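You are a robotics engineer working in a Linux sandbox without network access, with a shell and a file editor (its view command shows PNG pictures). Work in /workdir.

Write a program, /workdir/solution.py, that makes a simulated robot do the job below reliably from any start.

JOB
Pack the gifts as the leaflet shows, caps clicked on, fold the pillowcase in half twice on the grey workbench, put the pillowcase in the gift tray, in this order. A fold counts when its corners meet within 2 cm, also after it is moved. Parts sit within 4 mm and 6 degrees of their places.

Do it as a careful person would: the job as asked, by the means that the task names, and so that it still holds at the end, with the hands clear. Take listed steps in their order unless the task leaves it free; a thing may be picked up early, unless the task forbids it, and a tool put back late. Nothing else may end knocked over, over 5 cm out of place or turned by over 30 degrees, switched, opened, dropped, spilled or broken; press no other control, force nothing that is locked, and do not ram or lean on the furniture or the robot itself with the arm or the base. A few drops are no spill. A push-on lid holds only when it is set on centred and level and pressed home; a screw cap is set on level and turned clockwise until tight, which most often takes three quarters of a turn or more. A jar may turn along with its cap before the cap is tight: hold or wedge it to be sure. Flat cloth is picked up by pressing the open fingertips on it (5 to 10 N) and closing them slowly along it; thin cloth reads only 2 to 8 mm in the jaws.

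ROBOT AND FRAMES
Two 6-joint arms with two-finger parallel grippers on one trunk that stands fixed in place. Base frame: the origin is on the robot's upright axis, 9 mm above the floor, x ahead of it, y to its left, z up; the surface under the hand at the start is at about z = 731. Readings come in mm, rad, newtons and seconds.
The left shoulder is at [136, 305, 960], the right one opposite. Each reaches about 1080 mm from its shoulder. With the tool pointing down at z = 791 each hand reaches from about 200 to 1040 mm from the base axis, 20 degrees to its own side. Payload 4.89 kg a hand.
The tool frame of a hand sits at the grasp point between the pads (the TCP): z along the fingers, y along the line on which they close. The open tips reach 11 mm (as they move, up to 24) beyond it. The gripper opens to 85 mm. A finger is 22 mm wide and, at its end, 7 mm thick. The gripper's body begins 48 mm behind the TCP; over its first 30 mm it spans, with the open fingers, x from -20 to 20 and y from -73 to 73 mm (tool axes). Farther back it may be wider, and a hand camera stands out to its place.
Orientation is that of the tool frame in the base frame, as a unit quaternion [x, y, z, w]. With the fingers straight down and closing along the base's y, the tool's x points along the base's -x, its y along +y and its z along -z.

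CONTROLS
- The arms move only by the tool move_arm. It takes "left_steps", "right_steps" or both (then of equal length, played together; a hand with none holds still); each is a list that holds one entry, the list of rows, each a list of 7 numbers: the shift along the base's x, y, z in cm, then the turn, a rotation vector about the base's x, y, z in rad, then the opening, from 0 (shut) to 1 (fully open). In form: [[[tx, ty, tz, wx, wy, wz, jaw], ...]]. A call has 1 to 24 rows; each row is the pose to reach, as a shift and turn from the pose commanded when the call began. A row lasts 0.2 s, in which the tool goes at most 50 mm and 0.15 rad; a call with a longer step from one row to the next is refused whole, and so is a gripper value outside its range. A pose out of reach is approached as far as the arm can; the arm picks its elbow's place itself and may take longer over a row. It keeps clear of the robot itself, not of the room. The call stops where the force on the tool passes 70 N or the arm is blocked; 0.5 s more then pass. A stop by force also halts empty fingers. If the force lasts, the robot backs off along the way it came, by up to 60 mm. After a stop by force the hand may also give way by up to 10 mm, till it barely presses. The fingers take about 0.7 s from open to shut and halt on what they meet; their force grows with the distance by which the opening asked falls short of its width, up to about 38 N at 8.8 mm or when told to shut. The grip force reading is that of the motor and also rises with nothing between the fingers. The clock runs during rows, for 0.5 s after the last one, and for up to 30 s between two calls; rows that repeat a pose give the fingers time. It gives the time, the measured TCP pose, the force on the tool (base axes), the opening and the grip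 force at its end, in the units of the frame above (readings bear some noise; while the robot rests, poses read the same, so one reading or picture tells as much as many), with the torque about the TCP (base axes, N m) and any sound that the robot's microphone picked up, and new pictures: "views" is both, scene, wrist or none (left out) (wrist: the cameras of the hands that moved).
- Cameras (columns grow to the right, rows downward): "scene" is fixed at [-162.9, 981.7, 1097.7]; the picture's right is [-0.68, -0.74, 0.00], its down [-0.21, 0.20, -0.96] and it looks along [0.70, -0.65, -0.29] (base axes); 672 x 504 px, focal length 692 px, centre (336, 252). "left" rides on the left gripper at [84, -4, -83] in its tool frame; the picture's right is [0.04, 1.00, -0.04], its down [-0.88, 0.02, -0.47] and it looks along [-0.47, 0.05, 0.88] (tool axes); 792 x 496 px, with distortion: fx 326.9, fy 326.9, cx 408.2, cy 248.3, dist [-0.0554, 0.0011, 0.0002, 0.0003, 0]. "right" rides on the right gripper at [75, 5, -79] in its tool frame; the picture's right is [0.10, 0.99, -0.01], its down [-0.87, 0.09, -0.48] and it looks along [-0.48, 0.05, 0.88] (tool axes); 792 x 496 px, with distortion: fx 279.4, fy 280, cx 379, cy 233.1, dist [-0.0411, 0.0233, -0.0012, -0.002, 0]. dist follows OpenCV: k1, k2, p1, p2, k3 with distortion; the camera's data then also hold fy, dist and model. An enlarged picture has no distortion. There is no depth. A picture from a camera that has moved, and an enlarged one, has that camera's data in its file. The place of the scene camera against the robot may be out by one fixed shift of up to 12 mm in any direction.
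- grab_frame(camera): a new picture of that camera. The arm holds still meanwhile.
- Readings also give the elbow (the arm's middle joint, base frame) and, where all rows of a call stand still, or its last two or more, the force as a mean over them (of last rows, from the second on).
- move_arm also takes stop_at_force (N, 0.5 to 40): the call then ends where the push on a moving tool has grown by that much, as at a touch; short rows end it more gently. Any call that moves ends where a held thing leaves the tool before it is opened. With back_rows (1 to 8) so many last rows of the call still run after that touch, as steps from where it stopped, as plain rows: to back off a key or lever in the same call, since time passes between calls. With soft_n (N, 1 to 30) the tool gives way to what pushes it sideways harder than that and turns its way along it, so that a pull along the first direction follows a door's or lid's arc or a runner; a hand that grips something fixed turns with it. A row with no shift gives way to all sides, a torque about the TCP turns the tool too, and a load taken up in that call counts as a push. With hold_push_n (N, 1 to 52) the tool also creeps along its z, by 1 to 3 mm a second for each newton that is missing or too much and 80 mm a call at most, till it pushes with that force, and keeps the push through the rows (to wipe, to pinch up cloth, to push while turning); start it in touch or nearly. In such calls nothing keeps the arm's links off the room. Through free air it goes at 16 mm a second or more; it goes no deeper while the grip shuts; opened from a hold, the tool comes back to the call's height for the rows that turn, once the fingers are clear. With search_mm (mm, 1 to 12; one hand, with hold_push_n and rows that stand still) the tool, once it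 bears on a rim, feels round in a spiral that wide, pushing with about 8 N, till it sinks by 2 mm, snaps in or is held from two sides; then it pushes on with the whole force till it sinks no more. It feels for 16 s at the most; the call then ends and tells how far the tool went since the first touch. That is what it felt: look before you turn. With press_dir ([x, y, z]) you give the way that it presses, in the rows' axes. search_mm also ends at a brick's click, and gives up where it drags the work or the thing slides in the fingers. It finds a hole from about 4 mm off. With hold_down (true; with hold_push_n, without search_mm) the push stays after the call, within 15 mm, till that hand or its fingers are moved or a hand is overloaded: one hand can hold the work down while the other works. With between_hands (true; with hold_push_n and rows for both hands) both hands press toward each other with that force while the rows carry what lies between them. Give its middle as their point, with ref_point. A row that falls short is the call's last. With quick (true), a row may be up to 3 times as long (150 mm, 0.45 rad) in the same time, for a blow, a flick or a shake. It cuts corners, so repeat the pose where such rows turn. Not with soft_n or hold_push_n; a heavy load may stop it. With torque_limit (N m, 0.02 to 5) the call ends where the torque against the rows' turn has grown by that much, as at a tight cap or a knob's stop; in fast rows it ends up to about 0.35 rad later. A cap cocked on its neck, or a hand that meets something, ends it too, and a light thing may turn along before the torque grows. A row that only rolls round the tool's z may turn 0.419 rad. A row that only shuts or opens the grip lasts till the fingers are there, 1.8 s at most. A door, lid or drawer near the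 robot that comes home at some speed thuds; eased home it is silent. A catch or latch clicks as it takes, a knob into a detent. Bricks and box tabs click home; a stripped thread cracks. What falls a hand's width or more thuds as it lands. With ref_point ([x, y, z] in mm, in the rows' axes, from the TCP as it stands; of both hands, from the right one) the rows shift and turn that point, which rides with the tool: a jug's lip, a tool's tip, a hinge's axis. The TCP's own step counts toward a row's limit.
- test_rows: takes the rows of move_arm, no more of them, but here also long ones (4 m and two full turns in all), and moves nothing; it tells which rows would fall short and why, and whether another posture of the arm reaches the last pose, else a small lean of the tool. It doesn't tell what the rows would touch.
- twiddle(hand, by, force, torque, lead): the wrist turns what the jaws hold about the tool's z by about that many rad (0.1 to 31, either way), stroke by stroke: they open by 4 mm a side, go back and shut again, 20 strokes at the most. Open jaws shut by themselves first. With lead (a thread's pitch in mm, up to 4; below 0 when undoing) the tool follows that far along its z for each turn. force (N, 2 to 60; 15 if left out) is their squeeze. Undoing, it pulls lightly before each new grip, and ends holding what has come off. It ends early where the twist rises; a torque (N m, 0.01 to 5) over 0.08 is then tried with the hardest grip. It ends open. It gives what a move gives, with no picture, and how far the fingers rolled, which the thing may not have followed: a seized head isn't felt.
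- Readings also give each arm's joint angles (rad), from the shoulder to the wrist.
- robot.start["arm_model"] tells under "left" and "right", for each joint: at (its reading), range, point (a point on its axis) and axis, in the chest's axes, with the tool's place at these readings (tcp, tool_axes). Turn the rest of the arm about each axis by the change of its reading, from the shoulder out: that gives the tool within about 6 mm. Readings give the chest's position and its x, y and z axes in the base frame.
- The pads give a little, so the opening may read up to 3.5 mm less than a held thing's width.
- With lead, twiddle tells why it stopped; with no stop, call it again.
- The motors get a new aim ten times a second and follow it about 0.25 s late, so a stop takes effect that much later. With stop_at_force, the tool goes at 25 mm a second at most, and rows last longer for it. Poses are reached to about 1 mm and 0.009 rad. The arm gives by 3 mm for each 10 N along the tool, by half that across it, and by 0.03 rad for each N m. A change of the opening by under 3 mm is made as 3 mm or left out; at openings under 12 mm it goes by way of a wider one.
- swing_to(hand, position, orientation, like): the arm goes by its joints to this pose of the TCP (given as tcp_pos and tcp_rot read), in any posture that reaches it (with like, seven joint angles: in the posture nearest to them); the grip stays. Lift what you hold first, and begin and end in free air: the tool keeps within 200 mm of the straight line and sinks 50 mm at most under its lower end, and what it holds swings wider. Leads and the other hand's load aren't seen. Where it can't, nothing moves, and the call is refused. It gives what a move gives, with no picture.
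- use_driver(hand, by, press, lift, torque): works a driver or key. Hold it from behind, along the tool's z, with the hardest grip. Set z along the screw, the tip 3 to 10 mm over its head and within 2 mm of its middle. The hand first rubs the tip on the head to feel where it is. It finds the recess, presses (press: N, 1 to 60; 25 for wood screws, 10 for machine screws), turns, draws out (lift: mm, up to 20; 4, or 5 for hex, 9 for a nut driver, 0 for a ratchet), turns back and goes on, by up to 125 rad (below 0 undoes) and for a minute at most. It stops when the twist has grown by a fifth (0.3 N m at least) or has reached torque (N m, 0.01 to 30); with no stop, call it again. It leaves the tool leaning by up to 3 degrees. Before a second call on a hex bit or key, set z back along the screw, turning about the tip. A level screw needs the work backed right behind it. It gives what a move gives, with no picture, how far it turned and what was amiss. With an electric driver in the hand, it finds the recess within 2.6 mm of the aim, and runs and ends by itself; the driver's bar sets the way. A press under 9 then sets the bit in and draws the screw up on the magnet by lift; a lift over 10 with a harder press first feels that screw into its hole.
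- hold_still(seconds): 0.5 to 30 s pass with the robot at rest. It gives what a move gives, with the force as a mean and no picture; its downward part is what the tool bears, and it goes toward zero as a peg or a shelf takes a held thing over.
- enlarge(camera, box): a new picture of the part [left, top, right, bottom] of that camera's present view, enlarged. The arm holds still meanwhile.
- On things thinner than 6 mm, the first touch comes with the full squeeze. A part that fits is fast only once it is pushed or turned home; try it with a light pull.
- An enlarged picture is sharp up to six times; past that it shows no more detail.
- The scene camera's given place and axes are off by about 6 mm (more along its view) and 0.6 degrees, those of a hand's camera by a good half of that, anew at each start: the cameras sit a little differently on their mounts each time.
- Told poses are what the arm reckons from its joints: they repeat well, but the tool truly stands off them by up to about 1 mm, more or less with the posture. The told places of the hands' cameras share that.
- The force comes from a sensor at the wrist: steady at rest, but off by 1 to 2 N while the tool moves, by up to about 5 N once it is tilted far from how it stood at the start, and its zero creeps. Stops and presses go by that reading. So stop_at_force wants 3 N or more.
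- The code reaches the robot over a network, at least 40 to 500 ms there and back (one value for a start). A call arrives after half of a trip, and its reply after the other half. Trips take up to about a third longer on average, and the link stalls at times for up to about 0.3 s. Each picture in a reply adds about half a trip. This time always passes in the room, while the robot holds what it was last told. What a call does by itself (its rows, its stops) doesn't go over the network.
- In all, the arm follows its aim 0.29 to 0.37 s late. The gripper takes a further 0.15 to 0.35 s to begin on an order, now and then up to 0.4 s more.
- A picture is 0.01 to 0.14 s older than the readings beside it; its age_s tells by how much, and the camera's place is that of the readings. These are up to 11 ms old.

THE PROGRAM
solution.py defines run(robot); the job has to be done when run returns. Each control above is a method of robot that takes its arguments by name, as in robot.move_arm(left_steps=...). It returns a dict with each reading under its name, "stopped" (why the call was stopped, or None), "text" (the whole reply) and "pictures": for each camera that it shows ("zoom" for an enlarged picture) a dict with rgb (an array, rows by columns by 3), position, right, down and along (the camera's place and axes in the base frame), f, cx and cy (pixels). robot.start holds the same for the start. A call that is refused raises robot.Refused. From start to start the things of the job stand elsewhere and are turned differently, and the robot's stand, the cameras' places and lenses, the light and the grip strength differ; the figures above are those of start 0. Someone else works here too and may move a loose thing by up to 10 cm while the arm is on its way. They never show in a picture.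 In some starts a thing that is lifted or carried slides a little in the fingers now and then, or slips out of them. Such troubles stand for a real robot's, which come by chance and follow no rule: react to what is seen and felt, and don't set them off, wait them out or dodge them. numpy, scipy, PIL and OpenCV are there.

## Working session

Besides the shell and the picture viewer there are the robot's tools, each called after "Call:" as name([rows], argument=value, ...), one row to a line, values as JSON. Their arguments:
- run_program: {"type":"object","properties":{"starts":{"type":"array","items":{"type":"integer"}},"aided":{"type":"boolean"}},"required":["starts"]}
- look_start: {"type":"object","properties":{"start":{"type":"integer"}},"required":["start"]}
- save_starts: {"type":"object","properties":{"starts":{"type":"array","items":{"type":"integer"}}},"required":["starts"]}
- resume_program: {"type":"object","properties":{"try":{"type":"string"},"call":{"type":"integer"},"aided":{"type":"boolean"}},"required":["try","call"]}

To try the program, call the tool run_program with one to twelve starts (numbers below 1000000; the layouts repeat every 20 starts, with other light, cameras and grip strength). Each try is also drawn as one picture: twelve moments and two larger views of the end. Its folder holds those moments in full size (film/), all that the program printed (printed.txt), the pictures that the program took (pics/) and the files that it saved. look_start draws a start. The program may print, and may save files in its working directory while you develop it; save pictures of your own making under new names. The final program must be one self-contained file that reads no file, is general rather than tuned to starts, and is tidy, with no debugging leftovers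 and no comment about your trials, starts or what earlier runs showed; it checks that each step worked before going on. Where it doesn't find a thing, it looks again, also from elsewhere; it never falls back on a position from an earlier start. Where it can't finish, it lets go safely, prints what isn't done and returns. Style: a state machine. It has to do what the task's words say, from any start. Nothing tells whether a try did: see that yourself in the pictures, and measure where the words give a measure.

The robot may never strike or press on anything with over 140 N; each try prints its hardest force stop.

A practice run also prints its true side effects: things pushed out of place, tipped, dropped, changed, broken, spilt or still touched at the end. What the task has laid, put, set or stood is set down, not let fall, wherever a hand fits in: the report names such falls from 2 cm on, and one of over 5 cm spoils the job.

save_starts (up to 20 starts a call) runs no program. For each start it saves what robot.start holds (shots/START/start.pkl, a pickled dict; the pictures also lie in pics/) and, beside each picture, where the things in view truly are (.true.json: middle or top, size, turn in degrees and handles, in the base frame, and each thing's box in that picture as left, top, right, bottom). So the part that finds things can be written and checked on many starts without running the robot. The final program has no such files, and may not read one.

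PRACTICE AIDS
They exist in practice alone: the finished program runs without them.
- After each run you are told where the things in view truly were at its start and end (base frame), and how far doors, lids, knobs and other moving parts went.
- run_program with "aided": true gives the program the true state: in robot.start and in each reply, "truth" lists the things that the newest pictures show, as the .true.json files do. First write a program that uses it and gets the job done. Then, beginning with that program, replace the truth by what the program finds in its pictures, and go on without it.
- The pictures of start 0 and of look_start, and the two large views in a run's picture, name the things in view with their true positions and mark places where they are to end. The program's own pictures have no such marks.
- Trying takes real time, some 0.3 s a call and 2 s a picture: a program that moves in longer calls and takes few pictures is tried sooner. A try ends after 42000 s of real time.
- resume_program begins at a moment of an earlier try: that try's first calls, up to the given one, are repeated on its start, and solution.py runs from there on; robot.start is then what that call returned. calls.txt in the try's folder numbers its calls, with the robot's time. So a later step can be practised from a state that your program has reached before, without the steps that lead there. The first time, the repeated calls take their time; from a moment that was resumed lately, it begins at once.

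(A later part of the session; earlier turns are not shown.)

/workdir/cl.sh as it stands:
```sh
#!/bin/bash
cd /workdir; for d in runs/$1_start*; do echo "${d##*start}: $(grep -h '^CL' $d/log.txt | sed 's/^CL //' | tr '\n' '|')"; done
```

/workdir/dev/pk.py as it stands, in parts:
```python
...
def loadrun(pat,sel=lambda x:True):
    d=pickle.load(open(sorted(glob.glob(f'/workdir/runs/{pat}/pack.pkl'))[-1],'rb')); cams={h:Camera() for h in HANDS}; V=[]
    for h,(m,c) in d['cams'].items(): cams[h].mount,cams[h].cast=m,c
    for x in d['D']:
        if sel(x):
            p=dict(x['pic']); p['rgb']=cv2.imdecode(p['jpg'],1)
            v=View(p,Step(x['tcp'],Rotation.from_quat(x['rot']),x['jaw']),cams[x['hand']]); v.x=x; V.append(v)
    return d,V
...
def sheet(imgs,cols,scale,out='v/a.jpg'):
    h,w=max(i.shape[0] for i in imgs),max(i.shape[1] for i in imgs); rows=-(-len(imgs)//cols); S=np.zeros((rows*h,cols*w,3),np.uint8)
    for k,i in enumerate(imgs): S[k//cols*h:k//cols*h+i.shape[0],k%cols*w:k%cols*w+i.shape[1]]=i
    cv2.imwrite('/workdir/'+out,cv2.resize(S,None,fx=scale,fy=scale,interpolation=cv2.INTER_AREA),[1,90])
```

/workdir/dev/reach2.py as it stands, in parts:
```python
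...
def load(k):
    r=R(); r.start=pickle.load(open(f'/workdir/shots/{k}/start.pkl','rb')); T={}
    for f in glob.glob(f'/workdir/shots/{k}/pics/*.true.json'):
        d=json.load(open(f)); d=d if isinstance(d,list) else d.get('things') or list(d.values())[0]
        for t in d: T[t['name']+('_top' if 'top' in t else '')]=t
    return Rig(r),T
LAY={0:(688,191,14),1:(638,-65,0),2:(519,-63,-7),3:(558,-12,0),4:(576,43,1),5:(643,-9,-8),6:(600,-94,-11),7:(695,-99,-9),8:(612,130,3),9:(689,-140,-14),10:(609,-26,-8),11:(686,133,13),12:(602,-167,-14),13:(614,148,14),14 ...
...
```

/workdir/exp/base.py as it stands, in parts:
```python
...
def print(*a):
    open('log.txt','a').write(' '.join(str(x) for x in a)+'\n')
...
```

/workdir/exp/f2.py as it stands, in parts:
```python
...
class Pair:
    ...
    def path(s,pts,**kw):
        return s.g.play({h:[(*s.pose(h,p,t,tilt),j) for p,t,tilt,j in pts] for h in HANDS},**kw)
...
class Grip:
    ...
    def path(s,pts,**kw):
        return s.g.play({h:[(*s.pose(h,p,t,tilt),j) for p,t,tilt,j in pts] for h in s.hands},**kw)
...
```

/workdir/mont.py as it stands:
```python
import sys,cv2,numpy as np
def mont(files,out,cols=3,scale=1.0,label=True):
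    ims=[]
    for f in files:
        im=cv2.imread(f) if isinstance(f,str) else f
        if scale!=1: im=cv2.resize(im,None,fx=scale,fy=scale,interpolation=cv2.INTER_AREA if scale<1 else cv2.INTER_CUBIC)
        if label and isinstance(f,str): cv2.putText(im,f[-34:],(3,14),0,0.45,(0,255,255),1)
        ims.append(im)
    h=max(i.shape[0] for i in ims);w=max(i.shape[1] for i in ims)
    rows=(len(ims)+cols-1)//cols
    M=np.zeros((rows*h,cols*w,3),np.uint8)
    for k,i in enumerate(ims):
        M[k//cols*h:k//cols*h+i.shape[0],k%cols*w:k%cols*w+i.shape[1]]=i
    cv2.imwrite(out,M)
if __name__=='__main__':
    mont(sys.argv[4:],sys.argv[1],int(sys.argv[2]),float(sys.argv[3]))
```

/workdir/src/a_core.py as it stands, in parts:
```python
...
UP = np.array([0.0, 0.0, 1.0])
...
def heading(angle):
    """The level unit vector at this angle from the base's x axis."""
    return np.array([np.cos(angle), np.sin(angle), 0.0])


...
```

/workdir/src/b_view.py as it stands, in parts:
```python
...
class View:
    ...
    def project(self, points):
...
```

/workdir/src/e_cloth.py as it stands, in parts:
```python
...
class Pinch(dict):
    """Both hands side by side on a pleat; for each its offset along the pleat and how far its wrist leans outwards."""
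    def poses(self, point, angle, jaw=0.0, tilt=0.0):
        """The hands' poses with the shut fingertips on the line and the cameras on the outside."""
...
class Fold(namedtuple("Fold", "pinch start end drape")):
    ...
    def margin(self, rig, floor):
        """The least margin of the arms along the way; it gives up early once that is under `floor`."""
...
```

Call:
run_program(starts=[3000,3001,3002,3003])

```text
start 3000: the program ran to its end; ended at 722 s after 326 calls; force stops 0; side effects: none; picture: runs/047_start3000/film.png
truly, at the start (base frame, mm): pillow mist bottle middle [691.0, 629.0, 791.0], turned -49.0 degrees; sleep balm jar middle [500.0, 508.0, 761.0], turned 4.0 degrees; lavender oil bottle middle [606.0, 560.0, 779.0], turned 139.0 degrees; white spray cap middle [718.0, 522.0, 753.0], turned -111.0 degrees; balm lid middle [599.0, 443.0, 747.0], turned 126.0 degrees; pillowcase middle [688.0, 192.0, 731.0], its own corners [[452.0, 298.0, 732.0], [520.0, 4.0, 732.0], [914.0, 90.0, 733.0], [846.0, 383.0, 732.0]], 100% lying open; grey workbench top [864.0, 203.0, 731.0], turned -76.0 degrees; gift tray top [715.0, -177.0, 735.0], turned -76.0 degrees; small gift board middle [616.0, 522.0, 735.0], turned -65.0 degrees; gift tray middle [753.0, -168.0, 751.0], turned -76.0 degrees
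truly, at the end (base frame, mm): pillow mist bottle middle [860.0, -67.0, 787.0], turned -129.0 degrees; sleep balm jar middle [876.0, -138.0, 757.0], turned -61.0 degrees; lavender oil bottle middle [892.0, -208.0, 775.0], turned 145.0 degrees; white spray cap middle [860.0, -67.0, 831.0], turned -111.0 degrees; balm lid middle [876.0, -138.0, 779.0], turned 126.0 degrees; pillowcase middle [697.0, -180.0, 741.0], its own corners [[784.0, -260.0, 738.0], [783.0, -266.0, 737.0], [782.0, -267.0, 736.0], [771.0, -263.0, 742.0]], 26% lying open; grey workbench top [864.0, 203.0, 731.0], turned -76.0 degrees; gift tray top [715.0, -177.0, 735.0], turned -76.0 degrees; small gift board middle [616.0, 522.0, 735.0], turned -65.0 degrees
TAKE_PART: what was held slipped out of the fingers

start 3001: the program ran to its end; ended at 717 s after 293 calls; force stops 0; side effects: none; picture: runs/047_start3001/film.png
truly, at the start (base frame, mm): pillow mist bottle middle [639.0, 324.0, 788.0], turned 152.0 degrees; sleep balm jar middle [489.0, 311.0, 761.0], turned -63.0 degrees; lavender oil bottle middle [625.0, 209.0, 777.0], turned -41.0 degrees; white spray cap middle [753.0, 229.0, 753.0], turned 15.0 degrees; balm lid middle [709.0, 295.0, 747.0], turned -1.0 degrees; pillowcase middle [638.0, -65.0, 732.0], its own corners [[434.0, 94.0, 732.0], [431.0, -208.0, 732.0], [833.0, -218.0, 733.0], [837.0, 84.0, 732.0]], 100% lying open; grey workbench top [812.0, -96.0, 731.0], turned -90.0 degrees; gift tray top [579.0, -430.0, 735.0], turned -90.0 degrees; small gift board middle [622.0, 269.0, 735.0], turned -110.0 degrees; gift tray middle [616.0, -430.0, 750.0], turned -90.0 degrees
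truly, at the end (base frame, mm): pillow mist bottle middle [735.0, -364.0, 783.0], turned 107.0 degrees; sleep balm jar middle [734.0, -430.0, 756.0], turned -33.0 degrees; lavender oil bottle middle [734.0, -498.0, 772.0], turned -40.0 degrees; white spray cap middle [735.0, -364.0, 825.0], turned 15.0 degrees; balm lid middle [734.0, -430.0, 776.0], turned -45.0 degrees; pillowcase middle [577.0, -420.0, 743.0], its own corners [[654.0, -512.0, 738.0], [650.0, -504.0, 737.0], [672.0, -492.0, 736.0], [641.0, -516.0, 740.0]], 25% lying open; grey workbench top [812.0, -96.0, 731.0], turned -90.0 degrees; gift tray top [579.0, -430.0, 735.0], turned -90.0 degrees; gift tray middle [616.0, -430.0, 750.0], turned -90.0 degrees

start 3002: the program ran to its end; ended at 650 s after 272 calls; force stops 0; side effects: none; picture: runs/047_start3002/film.png
truly, at the start (base frame, mm): pillow mist bottle middle [635.0, 298.0, 797.0], turned -36.0 degrees; sleep balm jar middle [423.0, 363.0, 765.0], turned 90.0 degrees; lavender oil bottle middle [471.0, 255.0, 786.0], turned 107.0 degrees; white spray cap middle [612.0, 198.0, 761.0], turned 61.0 degrees; balm lid middle [395.0, 218.0, 755.0], turned -38.0 degrees; pillowcase middle [519.0, -63.0, 740.0], its own corners [[335.0, 120.0, 740.0], [295.0, -179.0, 740.0], [694.0, -237.0, 741.0], [734.0, 61.0, 740.0]], 100% lying open; grey workbench top [688.0, -114.0, 739.0], turned -97.0 degrees; gift tray top [415.0, -418.0, 743.0], turned -97.0 degrees; small gift board middle [497.0, 267.0, 743.0], turned -97.0 degrees; gift tray middle [453.0, -423.0, 758.0], turned -97.0 degrees; gift set leaflet middle [905.0, -176.0, 870.0], turned -117.0 degrees
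truly, at the end (base frame, mm): pillow mist bottle middle [582.0, -369.0, 793.0], turned 9.0 degrees; sleep balm jar middle [572.0, -439.0, 764.0], turned 131.0 degrees; lavender oil bottle middle [565.0, -506.0, 781.0], turned 107.0 degrees; white spray cap middle [582.0, -369.0, 835.0], turned 59.0 degrees; balm lid middle [572.0, -439.0, 785.0], turned -7.0 degrees; pillowcase middle [403.0, -409.0, 750.0], its own corners [[472.0, -508.0, 746.0], [465.0, -511.0, 745.0], [465.0, -509.0, 744.0], [458.0, -510.0, 750.0]], 24% lying open; grey workbench top [688.0, -114.0, 739.0], turned -97.0 degrees; gift tray top [415.0, -418.0, 743.0], turned -97.0 degrees; gift tray middle [453.0, -423.0, 758.0], turned -97.0 degrees; small gift board middle [497.0, 267.0, 743.0], turned -97.0 degrees

start 3003: the program ran to its end; ended at 601 s after 288 calls; force stops 0; side effects: none; picture: runs/047_start3003/film.png
truly, at the start (base frame, mm): pillow mist bottle middle [657.0, 317.0, 798.0], turned -26.0 degrees; sleep balm jar middle [437.0, 303.0, 767.0], turned 163.0 degrees; lavender oil bottle middle [507.0, 359.0, 786.0], turned -45.0 degrees; white spray cap middle [639.0, 359.0, 758.0], turned -110.0 degrees; balm lid middle [490.0, 230.0, 752.0], turned 162.0 degrees; pillowcase middle [558.0, -12.0, 737.0], its own corners [[353.0, 146.0, 737.0], [351.0, -156.0, 737.0], [754.0, -163.0, 738.0], [756.0, 138.0, 737.0]], 100% lying open; grey workbench top [732.0, -41.0, 736.0], turned -90.0 degrees; gift tray top [497.0, -377.0, 740.0], turned -90.0 degrees; small gift board middle [562.0, 317.0, 740.0], turned -63.0 degrees; gift tray middle [539.0, -377.0, 757.0], turned -90.0 degrees; gift set leaflet middle [957.0, -128.0, 878.0],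 turned -99.0 degrees
truly, at the end (base frame, mm): pillow mist bottle middle [671.0, -300.0, 795.0], turned -26.0 degrees; sleep balm jar middle [672.0, -375.0, 764.0], turned 134.0 degrees; lavender oil bottle middle [671.0, -451.0, 782.0], turned -44.0 degrees; white spray cap middle [671.0, -300.0, 842.0], turned -110.0 degrees; balm lid middle [672.0, -375.0, 787.0], turned 117.0 degrees; pillowcase middle [473.0, -380.0, 745.0], its own corners [[546.0, -471.0, 745.0], [544.0, -479.0, 743.0], [543.0, -483.0, 741.0], [530.0, -473.0, 747.0]], 27% lying open; grey workbench top [732.0, -41.0, 736.0], turned -90.0 degrees; gift tray top [497.0, -377.0, 740.0], turned -90.0 degrees; gift tray middle [539.0, -377.0, 757.0], turned -90.0 degrees; small gift board middle [562.0, 317.0, 740.0], turned -63.0 degrees
```

View /workdir/runs/047_start3001/film.png

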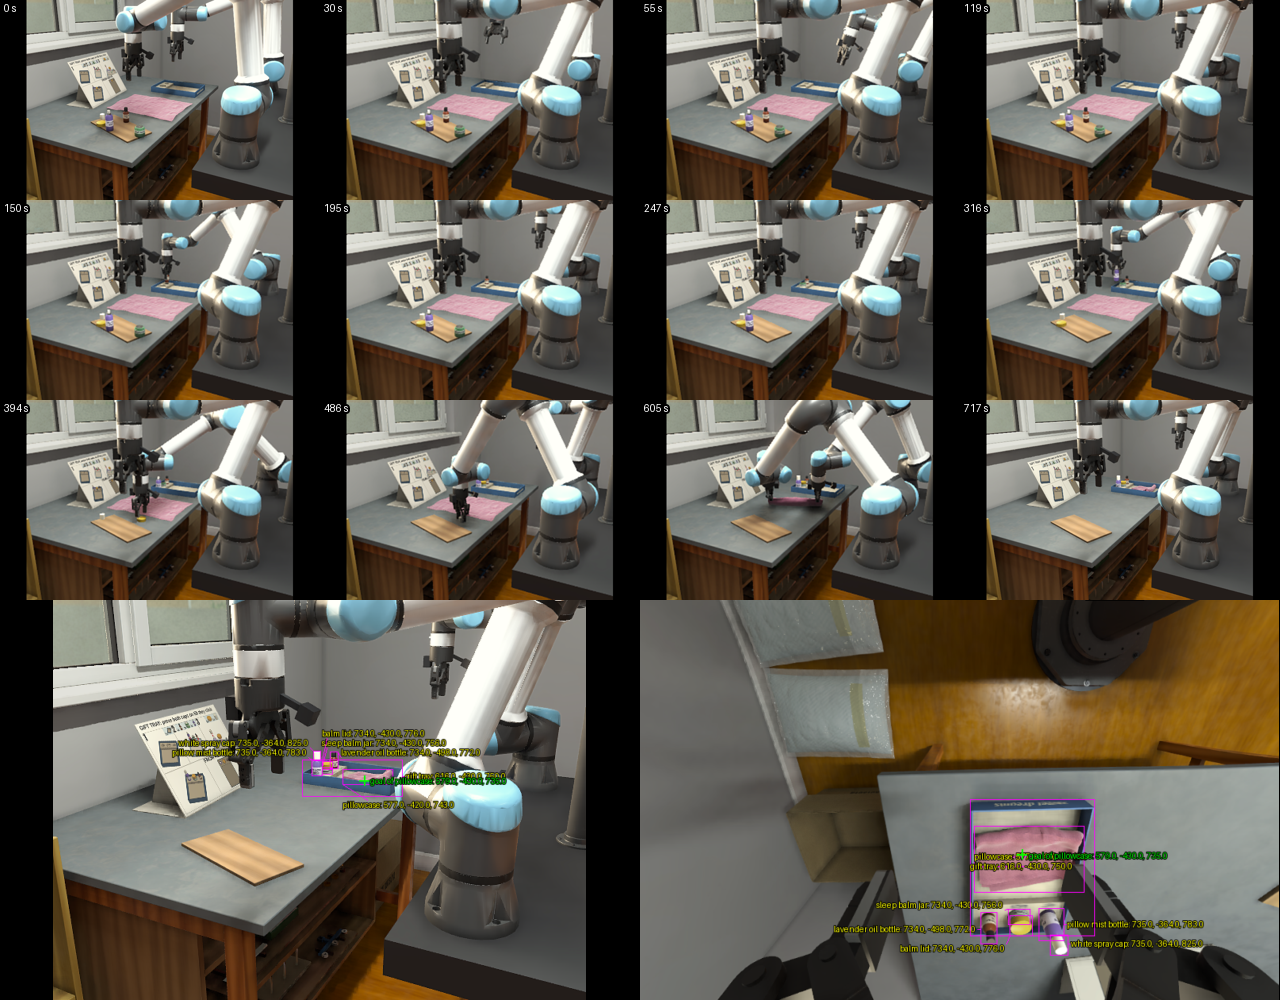

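```bash
cd /workdir && cp solution.py best_047.py && ls runs/047_start3001 runs/047_start3001/pics | tail -30; tail -50 runs/047_start3001/calls.txt | cut -c1-150
```

```text
282_left.json
282_left.png
283_right.json
283_right.png
294_left.json
294_left.png
295_right.json
295_right.png
297_left.json
297_left.png
298_right.json
298_right.png
309_left.json
309_left.png
310_right.json
310_right.png
312_left.json
312_left.png
313_right.json
313_right.png
322_left.json
322_left.png
323_right.json
323_right.png
330_right.json
330_right.png
332_right.json
332_right.png
335_right.json
335_right.png
244 583.0 s grab_frame
245 585.3 s move_arm
246 592.4 s move_arm
247 594.5 s move_arm
248 597.4 s move_arm
249 600.9 s move_arm
250 604.7 s move_arm
251 608.3 s move_arm
252 611.2 s move_arm
253 615.5 s move_arm
254 616.0 s grab_frame
255 616.5 s grab_frame
256 619.6 s move_arm
257 620.0 s grab_frame
258 620.5 s grab_frame
259 622.9 s move_arm
260 633.5 s move_arm
261 635.1 s move_arm
262 637.4 s move_arm
263 640.0 s move_arm
264 643.9 s move_arm
265 646.9 s move_arm
266 649.8 s move_arm
267 652.5 s move_arm
268 652.9 s grab_frame
269 653.5 s grab_frame
270 656.5 s move_arm
271 656.8 s grab_frame
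272 657.4 s grab_frame
273 659.4 s move_arm
274 661.0 s move_arm
275 667.5 s move_arm
276 668.7 s move_arm
277 670.0 s move_arm
278 672.8 s move_arm
279 677.1 s move_arm
280 677.5 s grab_frame
281 678.1 s grab_frame
282 682.7 s move_arm
283 685.0 s move_arm
284 688.0 s move_arm
285 693.8 s move_arm
286 699.7 s move_arm
287 701.5 s move_arm
288 701.9 s grab_frame
289 706.5 s move_arm
290 706.9 s grab_frame
291 711.4 s move_arm
292 711.8 s grab_frame
293 716.5 s move_arm
```

```bash
cd /workdir && python3 - <<'EOF'
import cv2,numpy as np
d='runs/047_start3001/pics/'
im=[cv2.imread(d+n+'.png') for n in ('310_right','313_right','323_right','332_right')]
cv2.imwrite('v/a.jpg',np.vstack([np.hstack(im[:2]),np.hstack(im[2:])]))
EOF
```

```text
(no output)
```

View /workdir/v/a.jpg

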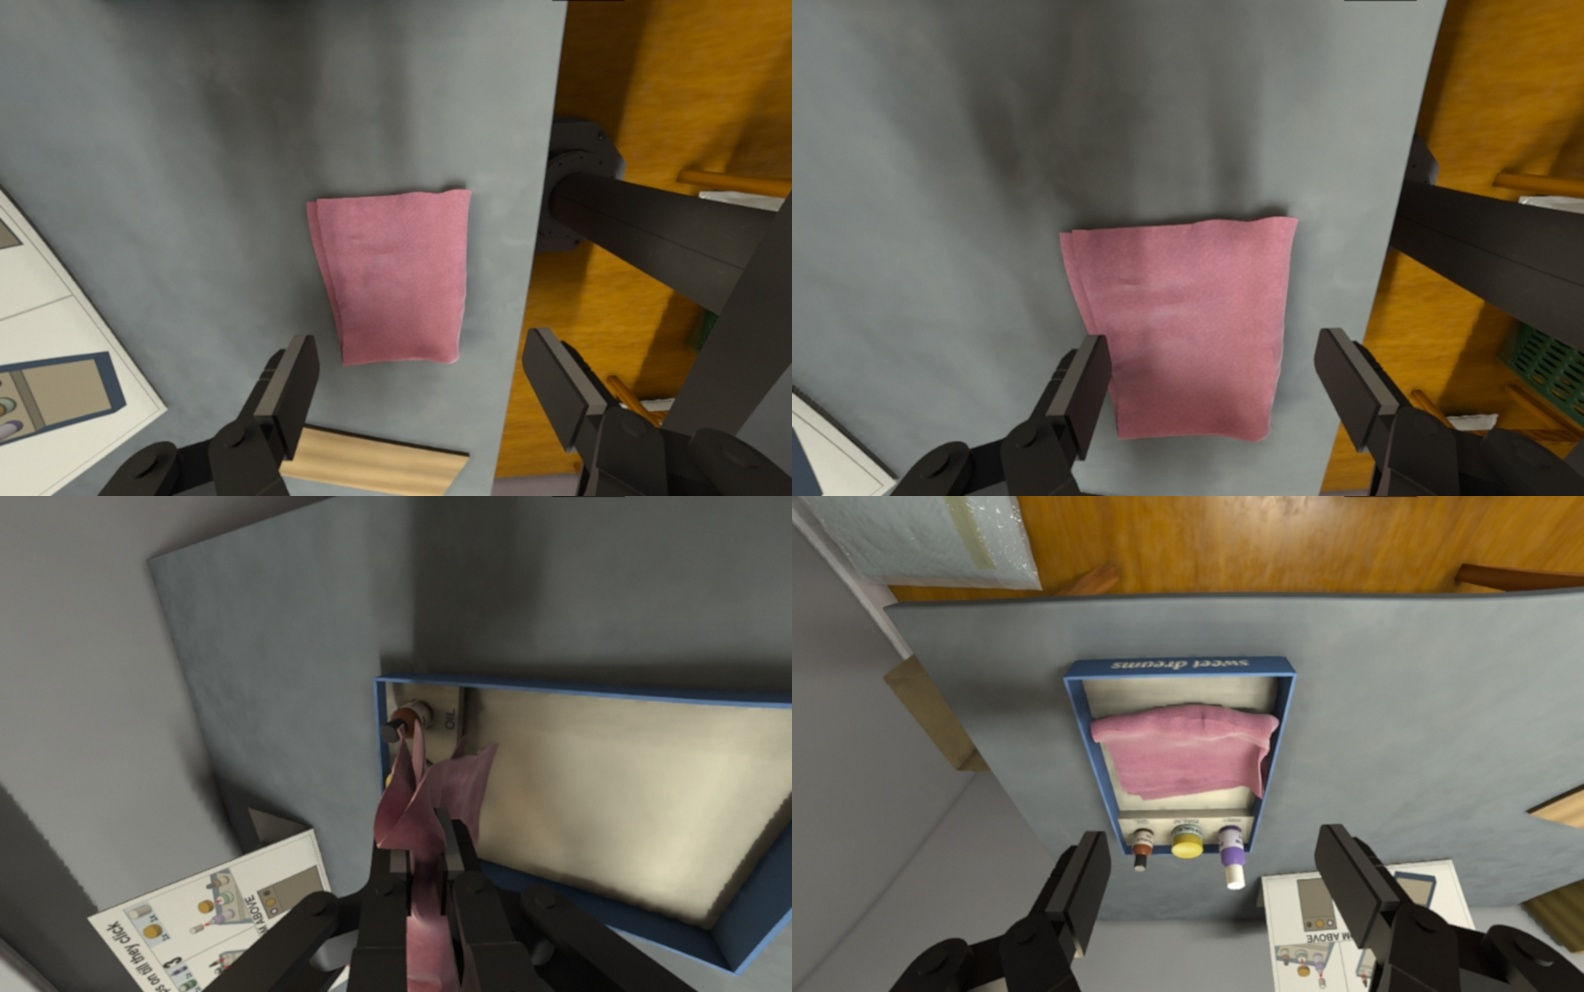

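```bash
cd /workdir && python3 - <<'EOF'
import cv2,numpy as np,glob
rows=[[],[]]
for s in range(3000,3004):
    f=sorted(glob.glob(f'runs/047_start{s}/pics/*_right.png'))
    rows[0].append(cv2.resize(cv2.imread(f[-4])[190:440,320:520],None,fx=2,fy=2,interpolation=cv2.INTER_CUBIC))
    rows[1].append(cv2.resize(cv2.imread(f[-2])[140:390,250:520],(400,370),interpolation=cv2.INTER_CUBIC))
cv2.imwrite('v/a.jpg',np.vstack([np.hstack(r) for r in rows]))
EOF
cat dev/pk.py dev/t6.py
```

```text
import pickle,glob,numpy as np,cv2,sys
sys.path.insert(0,'/workdir')
from mont import mont
np.set_printoptions(precision=1, suppress=True, linewidth=170)
for _f in sorted(glob.glob('/workdir/src/[a-z]_*.py')): exec(compile(open(_f).read(),_f,'exec'))
KINDS={k.name:k for k in GIFTS+CAPS}
def loadrun(pat,sel=lambda x:True):
    d=pickle.load(open(sorted(glob.glob(f'/workdir/runs/{pat}/pack.pkl'))[-1],'rb')); cams={h:Camera() for h in HANDS}; V=[]
    for h,(m,c) in d['cams'].items(): cams[h].mount,cams[h].cast=m,c
    for x in d['D']:
        if sel(x):
            p=dict(x['pic']); p['rgb']=cv2.imdecode(p['jpg'],1)
            v=View(p,Step(x['tcp'],Rotation.from_quat(x['rot']),x['jaw']),cams[x['hand']]); v.x=x; V.append(v)
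    return d,V
def draw(v,pts,img=None,col=(0,255,0)):
    img=v.rgb[...,::-1].copy() if img is None else img
    for q in v.project(pts): cv2.circle(img,tuple((q*16).astype(int)),24,col,-1,cv2.LINE_AA,4)
    return img
def sheet(imgs,cols,scale,out='v/a.jpg'):
    h,w=max(i.shape[0] for i in imgs),max(i.shape[1] for i in imgs); rows=-(-len(imgs)//cols); S=np.zeros((rows*h,cols*w,3),np.uint8)
    for k,i in enumerate(imgs): S[k//cols*h:k//cols*h+i.shape[0],k%cols*w:k%cols*w+i.shape[1]]=i
    cv2.imwrite('/workdir/'+out,cv2.resize(S,None,fx=scale,fy=scale,interpolation=cv2.INTER_AREA),[1,90])
import sys; sys.path.insert(0,'dev')
from pk import *
run=sys.argv[1]; tags=sys.argv[2].split(','); I=[]
for st in sys.argv[3:]:
    d,V=loadrun(f'{run}_start{st}',lambda x:x['tag']+':'+x['hand'][0] in tags)
    for v in V:
        im=v.rgb[...,::-1].astype(np.float32); lo,hi=np.percentile(im,[2,99.5]); im=np.clip((im-lo)/(hi-lo),0,1)**1.3*255
        im=np.ascontiguousarray(im.astype(np.uint8)); cv2.putText(im,f"{st} {v.x['tag']} {v.x['hand'][0]}",(10,40),0,1.3,(0,255,0),3); I.append(cv2.resize(im,(792,496)))
sheet(I,len(tags) if len(tags)>1 else 3,1800/792/(len(tags) if len(tags)>1 else 3))
```

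View /workdir/v/a.jpg

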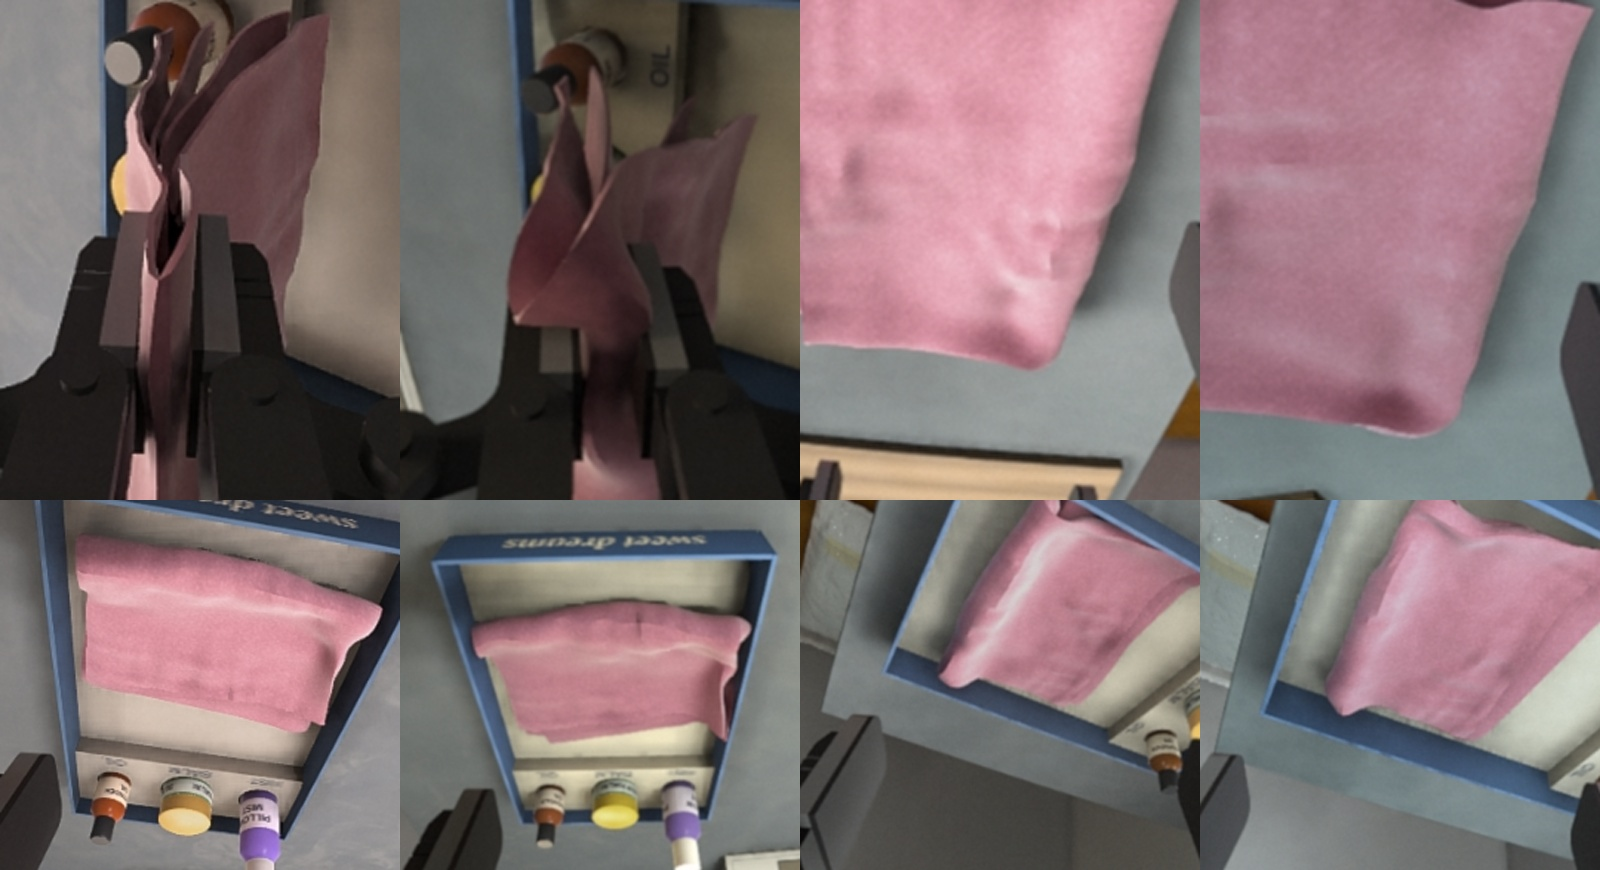

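```bash
cd /workdir && ./cl.sh 046; ./cl.sh 045; python3 -c "import mujoco" 2>&1 | tail -1; which gcc g++ cc clang; python3 -c "import numba" 2>&1 | tail -1
```

```text
0: 88 0.35 9|7,-1 8,0|j9/4|j6/4 17,23 12,30 -1,37 G37|j10/3 h-1,5,24 d1 -5,3 -6,7 1,5|j7/3 h3,9,22 d6 0,-2 8,-17 5,0|j7/4 h6,7,21 d1 0,1 2,-4 0,1|j7/3 h3,1,17 d-5 1,-3 -4,2 -4,11|
1: 80 0.05 9|6,1 7,-1|j4/4 15,-2 10,0 4,5 G15|j9/4 h2,7,18 d1 0,0 3,0 3,-8|j7/4 h5,8,19 d9 1,2 1,4 7,2|j6/8 h9,13,14 d6 6,-7 5,-4 4,-2|j6/5 h6,7,12 d10 8,-6 6,2 10,0|
11: 72 0.05 9|5,0 5,-5|j4/4 9,-1 6,-3 2,2 G11|j6/4 h3,6,14 d6 2,1 3,4 4,3|j6/5 h3,4,9 d3 5,-1 3,3 4,2|j8/4 h-1,6,9 d0 -5,10 -1,9 -1,10|j7/4 h4,7,9 d2 4,3 2,4 2,5|
13: 88 0.05 9|7,1 7,-1|j8/4|j6/4|j7/4|j4/4 13,17 9,25 3,28 G29|j8/4 h3,7,14 d3 1,-6 2,-6 4,-1|j8/7 h5,10,15 d6 4,0 7,-1 7,-1|j4/6 h16,13,48 d32 9,-7 4,-1 25,-19|j11/11 h7,20,32 d24 3,-6 13,-9 21,-13|
14: 72 0.05 4|6,1 7,-2|j6/3 10,-2 12,-11 5,-3 G17|j13/4 h6,9,54 d14 5,1 5,2 14,-15|j6/8 h2,4,52 d18 1,0 1,-1 17,-20|
15: 80 0.35 4|6,2 6,-1|j4/3 12,-4 8,-2 2,4 G13|j10/3 h6,6,20 d-14 3,-1 2,5 -14,1|j8/3 h1,0,21 d15 1,0 1,4 17,7|j5/4 h11,9,24 d25 3,-1 0,0 17,2|j6/3 h-2,1,5 d-3 -1,1 -3,3 -1,3|
17: 72 0.35 4|6,0 6,-1|j4/4 12,-4 8,-14 0,-8 G17|j9/4 h0,2,10 d4 1,2 2,13 6,14|j10/4 h0,2,8 d-1 2,1 4,7 6,7|j11/12 h3,12,21 d12 1,4 9,2 12,0|j9/3 h13,14,17 d12 5,-2 10,-2 9,-2|
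19: 88 0.35 4|8,1 8,-2|j5/4 13,-3 8,-1 1,5 G15|j14/4 h3,10,23 d-18 -2,4 -1,4 -19,-2|j10/6 h48,52,57 d19 30,-58 33,-56 18,-12|
3: 88 0.05 4|6,1 7,-1|j5/3 14,-3 7,-2 -1,4 G17|j10/4 h9,18,51 d31 7,0 14,4 31,-14|j5/4 h9,12,36 d27 14,-2 10,0 26,-4|
4: 80 0.35 9|miss|6,-2 5,-5|j4/3 14,-7 8,-2 2,3 G16|j10/3 h1,5,17 d-9 -1,4 -1,7 -12,2|j6/3 h0,8,24 d3 0,-2 0,-2 4,-1|j7/9 h7,10,35 d34 7,5 3,11 34,8|j7/7 h-3,5,4 d-8 -5,2 -7,5 -8,9|
5: 72 0.35 9|7,1 7,0|j5/3 17,-3 9,0 1,5 G18|j13/4 h4,21,33 d22 -1,3 13,2 19,-5|j11/6 h5,11,18 d10 3,2 10,0 10,0|j9/5 h7,13,17 d11 10,-6 11,-11 11,-6|j9/9 h-2,1,7 d-2 -1,-4 -1,-4 -2,-1|
8: 80 0.05 4|6,2 7,-2|j4/4 16,-5 10,-4 2,2 G17|j8/6 h6,12,23 d-8 3,3 6,7 -12,3|j8/4 h-2,4,31 d-4 -4,4 -6,14 -5,12|j8/4 h1,12,33 d0 -2,-2 3,-4 -1,1|j8/6 h3,9,36 d3 2,0 1,-1 4,-2|
0: 12|6,0 7,0|p 36,2 33,2 33,-1 32,-1|j10/4 46,-79 -6,-107 5,9 G117|@118,-8|j4/4 -9,-84 -13,-117 -18,14 G138|tray 41,-90 23,-135 5,21 G157|x1.00|
1: 22|7,1 7,-1|p 41,4 35,4 33,4 38,7|j4/4 15,-1 10,-1 4,1 G15|@106,4|j10/4 3,0 -26,2 -31,8 G38|tray 13,1 10,2 10,7 G13|x0.94 [0, 0.15]|
11: 12|7,-1 7,-2|p 47,4 37,4 35,2 36,2|j4/3 15,-2 12,-4 1,5 G16|@106,6|j7/3 -11,-2 -27,-8 -26,9 G40|tray 17,-3 13,-4 1,6 G20|x0.95|
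13: 12|6,1 7,-1|p 43,5 34,4 37,8 39,7|j5/4 12,-1 9,1 4,4 G13|@109,5|j11/6 -8,-1 -10,9 -15,12 G29|tray 13,0 10,7 11,8 G15|x1.07|
14: 22|6,0 7,0|p 40,3 35,2 36,3 37,4|j4/3 14,-5 9,-1 2,3 G16|@106,7|j7/4 0,-2 -10,8 -25,10 G35|tray 14,-2 7,12 9,10 G15|x0.98|
15: 22|6,2 6,-1|p 41,4 33,2 33,4 38,6|j4/3 13,-4 7,-2 2,4 G14|@106,9|j7/3 -5,-5 -30,-8 -31,8 G42|tray 16,-2 12,2 6,8 G16|x0.93|
17: 12|6,-1 6,-2|p 45,1 34,0 35,5 37,5|j4/4 13,-1 7,-9 0,-2 G14|@108,-4|j10/8 2,-3 -25,-12 -31,-2 G39|tray 16,-4 12,-10 10,-3 G17|x1.03|
19: 12|7,-1 7,-2|p 37,1 32,1 34,1 35,3|j7/4 17,-2 10,-2 3,4 G18|@105,3|j10/4 1,-3 -3,5 -5,-2 G51|tray 23,-1 23,4 33,-3 G34|x0.94|
3: 22|5,0 7,-3|p 40,3 33,2 34,-1 37,-1|j5/3 16,-2 11,-7 5,-3 G16|@108,1|j5/4 -6,-1 -21,-11 -32,-16 G64|tray 15,-2 8,-7 28,-11 G30|x1.06 (0.5, 0.05, 0.0)|
4: 22|5,0 6,-3|p 40,3 34,2 36,3 37,3|j4/4 14,-3 7,1 2,5 G15|@109,6|j13/4 -10,-2 -14,2 -20,11 G31|tray 13,-1 13,1 9,6 G14|x0.94|
5: 22|6,1 6,0|p 39,1 34,2 36,2 36,4|j6/4 11,-1 8,3 -3,10 G18|@107,4|j5/5 -7,-2 -14,4 -41,3 G43|tray 13,1 11,7 -7,10 G22|x1.09|
8: 12|6,1 6,-1|p 46,3 35,1 35,5 38,8|j4/3 16,-3 9,-2 3,4 G17|@105,5|j8/4 -4,-1 -16,6 -22,19 G33|tray 12,0 14,3 19,11 G23|x1.00|
ModuleNotFoundError: No module named 'numba'which: no gcc in (/usr/local/sbin:/usr/local/bin:/usr/sbin:/usr/bin:/sbin:/bin)
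which: no g++ in (/usr/local/sbin:/usr/local/bin:/usr/sbin:/usr/bin:/sbin:/bin)
which: no cc in (/usr/local/sbin:/usr/local/bin:/usr/sbin:/usr/bin:/sbin:/bin)
which: no clang in (/usr/local/sbin:/usr/local/bin:/usr/sbin:/usr/bin:/sbin:/bin)
```

```bash
cd /workdir && python3 -c "import mujoco; print(mujoco.__version__)"; ls dev | tr '\n' ' '; nproc
```

```text
3.10.0
data.py h_base.py h_c2.py h_c3.py h_c4.py h_cloth.py h_data.py h_fast.py h_folds.py h_job.py h_k1.py h_k2.py h_k3.py h_k4.py h_k5.py h_k6.py h_k7.py h_k8.py h_key.py h_lab.py h_map.py h_p1.py h_p2.py h_pack.py mkkey.py moved.py pk.py plan_dbg.py plan_test.py reach2.py reach3.py reach4.py reach5.py t1.py t2.py t3.py t4.py t5.py t6.py t7.py t8.py t_cal.py t_find.py t_leaf.py t_parts.py t_plan.py t_tray.py x1.py x2.py x3.py 2
```

```bash
cd /workdir && cat > dev/t9.py <<'EOF'
import sys; sys.path.insert(0,'dev')
from pk import *
run,tag,hand=sys.argv[1:4]; I=[]
for st in sys.argv[4:]:
    d,V=loadrun(f'{run}_start{st}',lambda x:x['tag']==tag and x['hand'][0]==hand)
    v=V[0]; c=v.project(v.hand_pose.pos+v.hand_pose.rot.apply([15,0,24])).astype(int)
    im=v.rgb[c[1]-100:c[1]+80,c[0]-60:c[0]+90,::-1].astype(np.float32); lo,hi=np.percentile(im,[2,98]); im=(np.clip((im-lo)/(hi-lo),0,1)*255).astype(np.uint8)
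    im=cv2.resize(im,None,fx=2,fy=2,interpolation=cv2.INTER_CUBIC); cv2.putText(im,st,(5,25),0,.8,(0,255,0),2); I.append(im)
sheet(I,6,1)
EOF
python3 dev/t9.py 046 jh r 1 11 13 17 4 15 8 19 0 5 3 14
```

```text
(no output)
```

View /workdir/v/a.jpg

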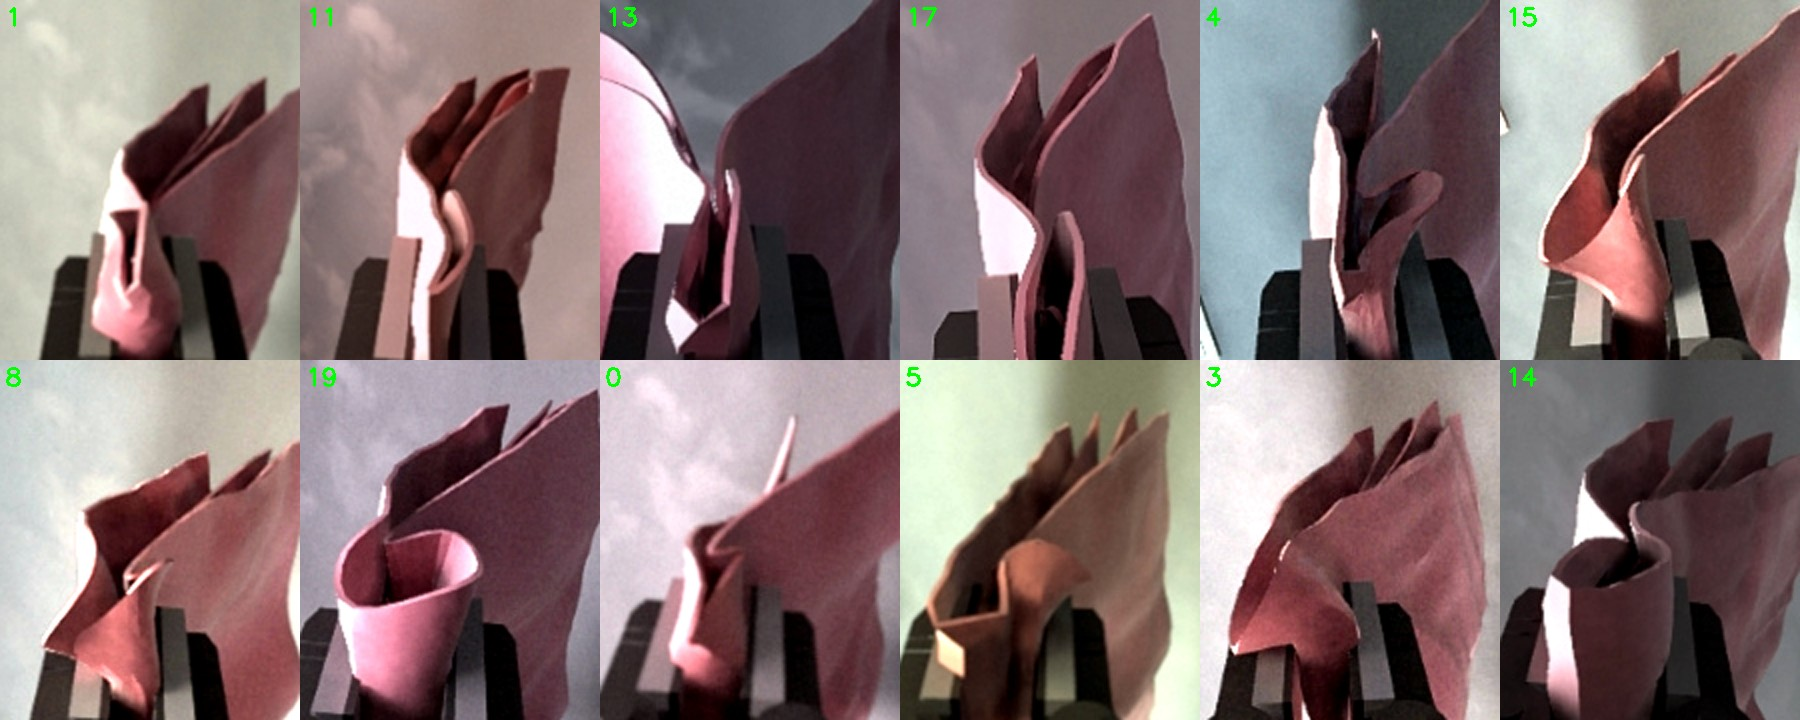

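```bash
cd /workdir && cat dev/reach5.py; cat dev/data.py | head -30; ls shots | tr '\n' ' '
```

```text
from reach2 import *
import time
for k,(x,y,a) in LAY.items():
    a=np.radians(a); c=np.array([x,y,735.]); A,L=heading(a),heading(a+np.pi/2); out=[]; t=time.time()
    try:
        P=Line(c,a); f=first_fold(rig,Sheet.ideal(c,a,0),P); out.append('f1 m%.0f turn %.0f run %.0f ht %.2f'%(f.margin(rig,-999),np.degrees(a+np.pi-f.end.angle),f.drape.run,f.drape.hang_tilt))
        f=second_fold(rig,Sheet.ideal(f.end.point-heading(f.end.angle)*82,f.end.angle,1),P); out.append('f2 m%.0f %s'%(f.margin(rig,-999),(f.end.point-c)@np.array([A,L]).T))
        s=Sheet.ideal(f.end.point+A*60+L*104,f.end.angle,2)
        for sc in(.93,1.09):
            f=haul_to_tray(rig,s,Tray(c-A*17-L*368,a,sc)); out.append('tr m%.0f %s %s'%(f.margin(rig,-999),[v[1] for v in f.pinch.values()],f.drape[3:]))
    except Trouble as e: out.append(str(e))
    print(k,' | '.join(out),'%.1fs'%(time.time()-t))
import pickle,glob,numpy as np,cv2,sys
sys.path.insert(0,'/workdir')
from mont import mont
np.set_printoptions(precision=1, suppress=True, linewidth=170)
def load(k): return pickle.load(open(sorted(glob.glob(f'/workdir/runs/*_start{k}/data.pkl'))[-1],'rb'))
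for _f in sorted(glob.glob('/workdir/src/[a-c]_*.py')): exec(compile(open(_f).read(),_f,'exec'))
def views_of(d,mounts,sel=lambda x:True):
    out=[]
    for x in d['D']:
        if sel(x):
            v=View(x['pic'],Step(x['tcp'],Rotation.from_quat(x['rot']),x['jaw']),mounts[x['hand']]); v.tag=x['tag']; v.hand=x['hand']; out.append(v)
    return out

def setup(k):
    d=load(k); cams={h:Camera() for h in HANDS}
    for h,m in pickle.load(open(f'/workdir/exp/mount{k}.pkl','rb')).items(): cams[h].mount=m
    V=views_of(d,cams)
    for h in HANDS: balance([v for v in V if v.hand==h and v.tag=='survey'],cams[h],Chart((720,0,740),0,(440,1000),8))
    return d['truth'],V,d['truth']['grey workbench_top']['top'][2]
0 1 10 1008 1028 1048 1068 1088 11 1108 1128 1148 1168 1188 12 1208 1228 13 14 15 16 17 18 19 2 3 4 5 6 7 8 9 
```

```bash
cd /workdir && sed -n 1,14p dev/reach2.py | cut -c1-700; cat > dev/reach6.py <<'EOF'
from reach2 import *
for k,(x,y,a) in LAY.items():
    a=np.radians(a); c=np.array([x,y,735.]); A,L=heading(a),heading(a+np.pi/2); out=[]
    for hands in ('both','right'):
        res=None
        for t in np.arange(1.0,-.3,-.05):
            ok=[]
            for side in range(-220,101,20):
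                for b,sl,sr in itertools.product((150,),(0,-.1),(0,-.1,.1)):
                    P=Pinch(right=(-22,sr),left=(-b,sl)).poses(c-A*221+L*side+UP*8,a+np.pi,40,t)
                    if hands=='right': P.pop('left')
                    if rig.margin(P)>3: ok.append(side); break
            if ok: res='%.2f %d..%d'%(t,ok[0],ok[-1]); break
        out.append(res)
    print(k,x,y,round(np.degrees(a)),out)
EOF
cd dev && python3 reach6.py; python3 - <<'EOF'
import json,glob
for f in glob.glob('/workdir/shots/2/pics/*scene*.true.json')[:1]:
    for t in json.load(open(f)): 
        if 'bench' in t['name']: print(t)
EOF
```

```text
import pickle,json,glob,sys
src=''.join(open(f).read() for f in sorted(glob.glob('/workdir/src/[a-z]_*.py'))); exec(src)
np.set_printoptions(precision=0,suppress=True,linewidth=200)
class R: pass
def load(k):
    r=R(); r.start=pickle.load(open(f'/workdir/shots/{k}/start.pkl','rb')); T={}
    for f in glob.glob(f'/workdir/shots/{k}/pics/*.true.json'):
        d=json.load(open(f)); d=d if isinstance(d,list) else d.get('things') or list(d.values())[0]
        for t in d: T[t['name']+('_top' if 'top' in t else '')]=t
    return Rig(r),T
LAY={0:(688,191,14),1:(638,-65,0),2:(519,-63,-7),3:(558,-12,0),4:(576,43,1),5:(643,-9,-8),6:(600,-94,-11),7:(695,-99,-9),8:(612,130,3),9:(689,-140,-14),10:(609,-26,-8),11:(686,133,13),12:(602,-167,-14),13:(614,148,14),14:(692,160,14),15:(627,47,-6),16:(607,-11,-10),17:(603,79,8),18:(545,12,1),19:(576,67,5)}
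r=R(); r.start=pickle.load(open('/workdir/shots/0/start.pkl','rb')); rig=Rig(r)
if __name__=='__main__':
  for splay in (0,.25,.45):
0 688 191 14 ['1.00 -220..-220', '1.00 -220..-20']
1 638 -65 0 ['0.80 -160..100', '0.90 100..100']
2 519 -63 -7 ['0.85 -40..20', '1.00 80..100']
3 558 -12 0 ['0.85 -180..20', '0.95 40..100']
4 576 43 1 ['0.85 -200..-20', '0.95 40..100']
5 643 -9 -8 ['0.80 -220..40', '0.95 0..100']
6 600 -94 -11 ['0.85 -160..-120', '1.00 80..100']
7 695 -99 -9 ['1.00 60..100', '1.00 60..100']
8 612 130 3 ['0.85 -220..-120', '0.90 -80..100']
9 689 -140 -14 ['1.00 40..100', '1.00 40..100']
10 609 -26 -8 ['0.85 -220..-140', '0.95 -40..100']
11 686 133 13 ['1.00 -220..-220', '1.00 -220..-60']
12 602 -167 -14 ['0.85 -120..-120', '0.95 -20..100']
13 614 148 14 ['0.80 -220..0', '0.85 -20..100']
14 692 160 14 ['1.00 -220..-200', '1.00 -220..-20']
15 627 47 -6 ['0.85 -200..-180', '0.95 -40..100']
16 607 -11 -10 ['0.85 -220..-180', '1.00 20..100']
17 603 79 8 ['0.85 -80..0', '0.90 80..100']
18 545 12 1 ['0.85 -200..0', '0.95 0..100']
19 576 67 5 ['0.85 -160..0', '0.90 -20..100']Traceback (most recent call last):
  File "<stdin>", line 4, in <module>
TypeError: string indices must be integers, not 'str'
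```

```bash
cd /workdir && grep -il "overh\|221" dev/*.py; grep -h "^def \|^    def " dev/h_k*.py dev/h_c*.py dev/h_folds.py dev/h_lab.py | cut -c1-110 | sort | uniq | head -70
```

```text
dev/h_k2.py
dev/reach3.py
dev/reach6.py
    def __init__(s,robot):
    def correct(s,prim,level,yaw):
    def fold1(s,pics=True):
    def fold2(s,off,F=14,n=4,a0=23,b0=152,w=75,pics=True,end=None,drape=None):
    def fr(j,z): return (pin.point+out*j/2+UP*(z+tip_reach(w)-TIP),N,j,tilt)
    def fr(q,j,tl=tilt): return (q+c*j/2+k*(TIP-tip_reach(j)),N,j,tl)
    def fr(q,j,tl=tilt,sd=1): return (q+sd*c*j/2+k*(TIP-tip_reach(j)),N,j,tl)
    def gap(s):
    def rep(s,tag):
    def rows(j0,j1,n,wait): return {h:[rig.aim[h]]*wait+[Step(rig.aim[h].pos+out*(j-j0)/2,rig.aim[h].rot,j) fo
    def save(s): pickle.dump(dict(D=s.D,truth=s.spy.truth,cams={h:(c.mount,c.cast) for h,c in s.eyes.cameras.i
    def see(s,tag,yaw=None,pitch=.35,dist=230):
    def shot(s,tag,hands=HANDS):
    def spine_line():
    def spot_parts(s,*a): pass
    def st(depth,jaw,up=8): return Step(C+inw*depth+UP*(tip_reach(jaw)+up),rot,jaw)
    def strip_line(s,off):
    def touch(s,p,yaw,by,F,back=0):
    def uv(s):
def carry(s,P,p,N,E,tilt=.5,H=185,run=95):
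def carry(s,P,p,N,E,tilt=.5,H=185,run=95,tag='tray'):
def carry(s,p,N,E,ht,lt,tilt=.5,H=185,run=110):
def face_carry(s,edge,along,over=45,tilt=.9):
def fold1(s,dl,drift):
def fold1(spy,rig):
def fold2(spy,rig,zt,F,n,a0,b0,off,w=75):
def outline(s,line):
def peek(s,tag):
def reframe(s):
def regrip(s,P,e,style,tilt=.55,w=50):
def regrip(s,P,pin,F,w,tilt=.05,pics=False):
def regrip(s,e,along,pin,tilt=.8,w=45):
def regrip(s,e,along,style,tilt=.7,w=50,pin=-8):
def run(robot):
def shear(s,tag):
def square(s,kind,d,w,block):
def start_number(robot):
def strip_line(spy,zt,off=-2):
def sure_gather(s,P,line,w,F,n):
def ticket():
def to_tray(s,p,N,along,tilt0=.8,tilt=.5,H=175,run=110,dep=30):
def tolerant(rig,P,frames,**kw):
def tolerant(rig,frames,**kw):
def tray_line(s,along,dep=30):
def true_edge(s,y=0):
def true_tray(s):
```

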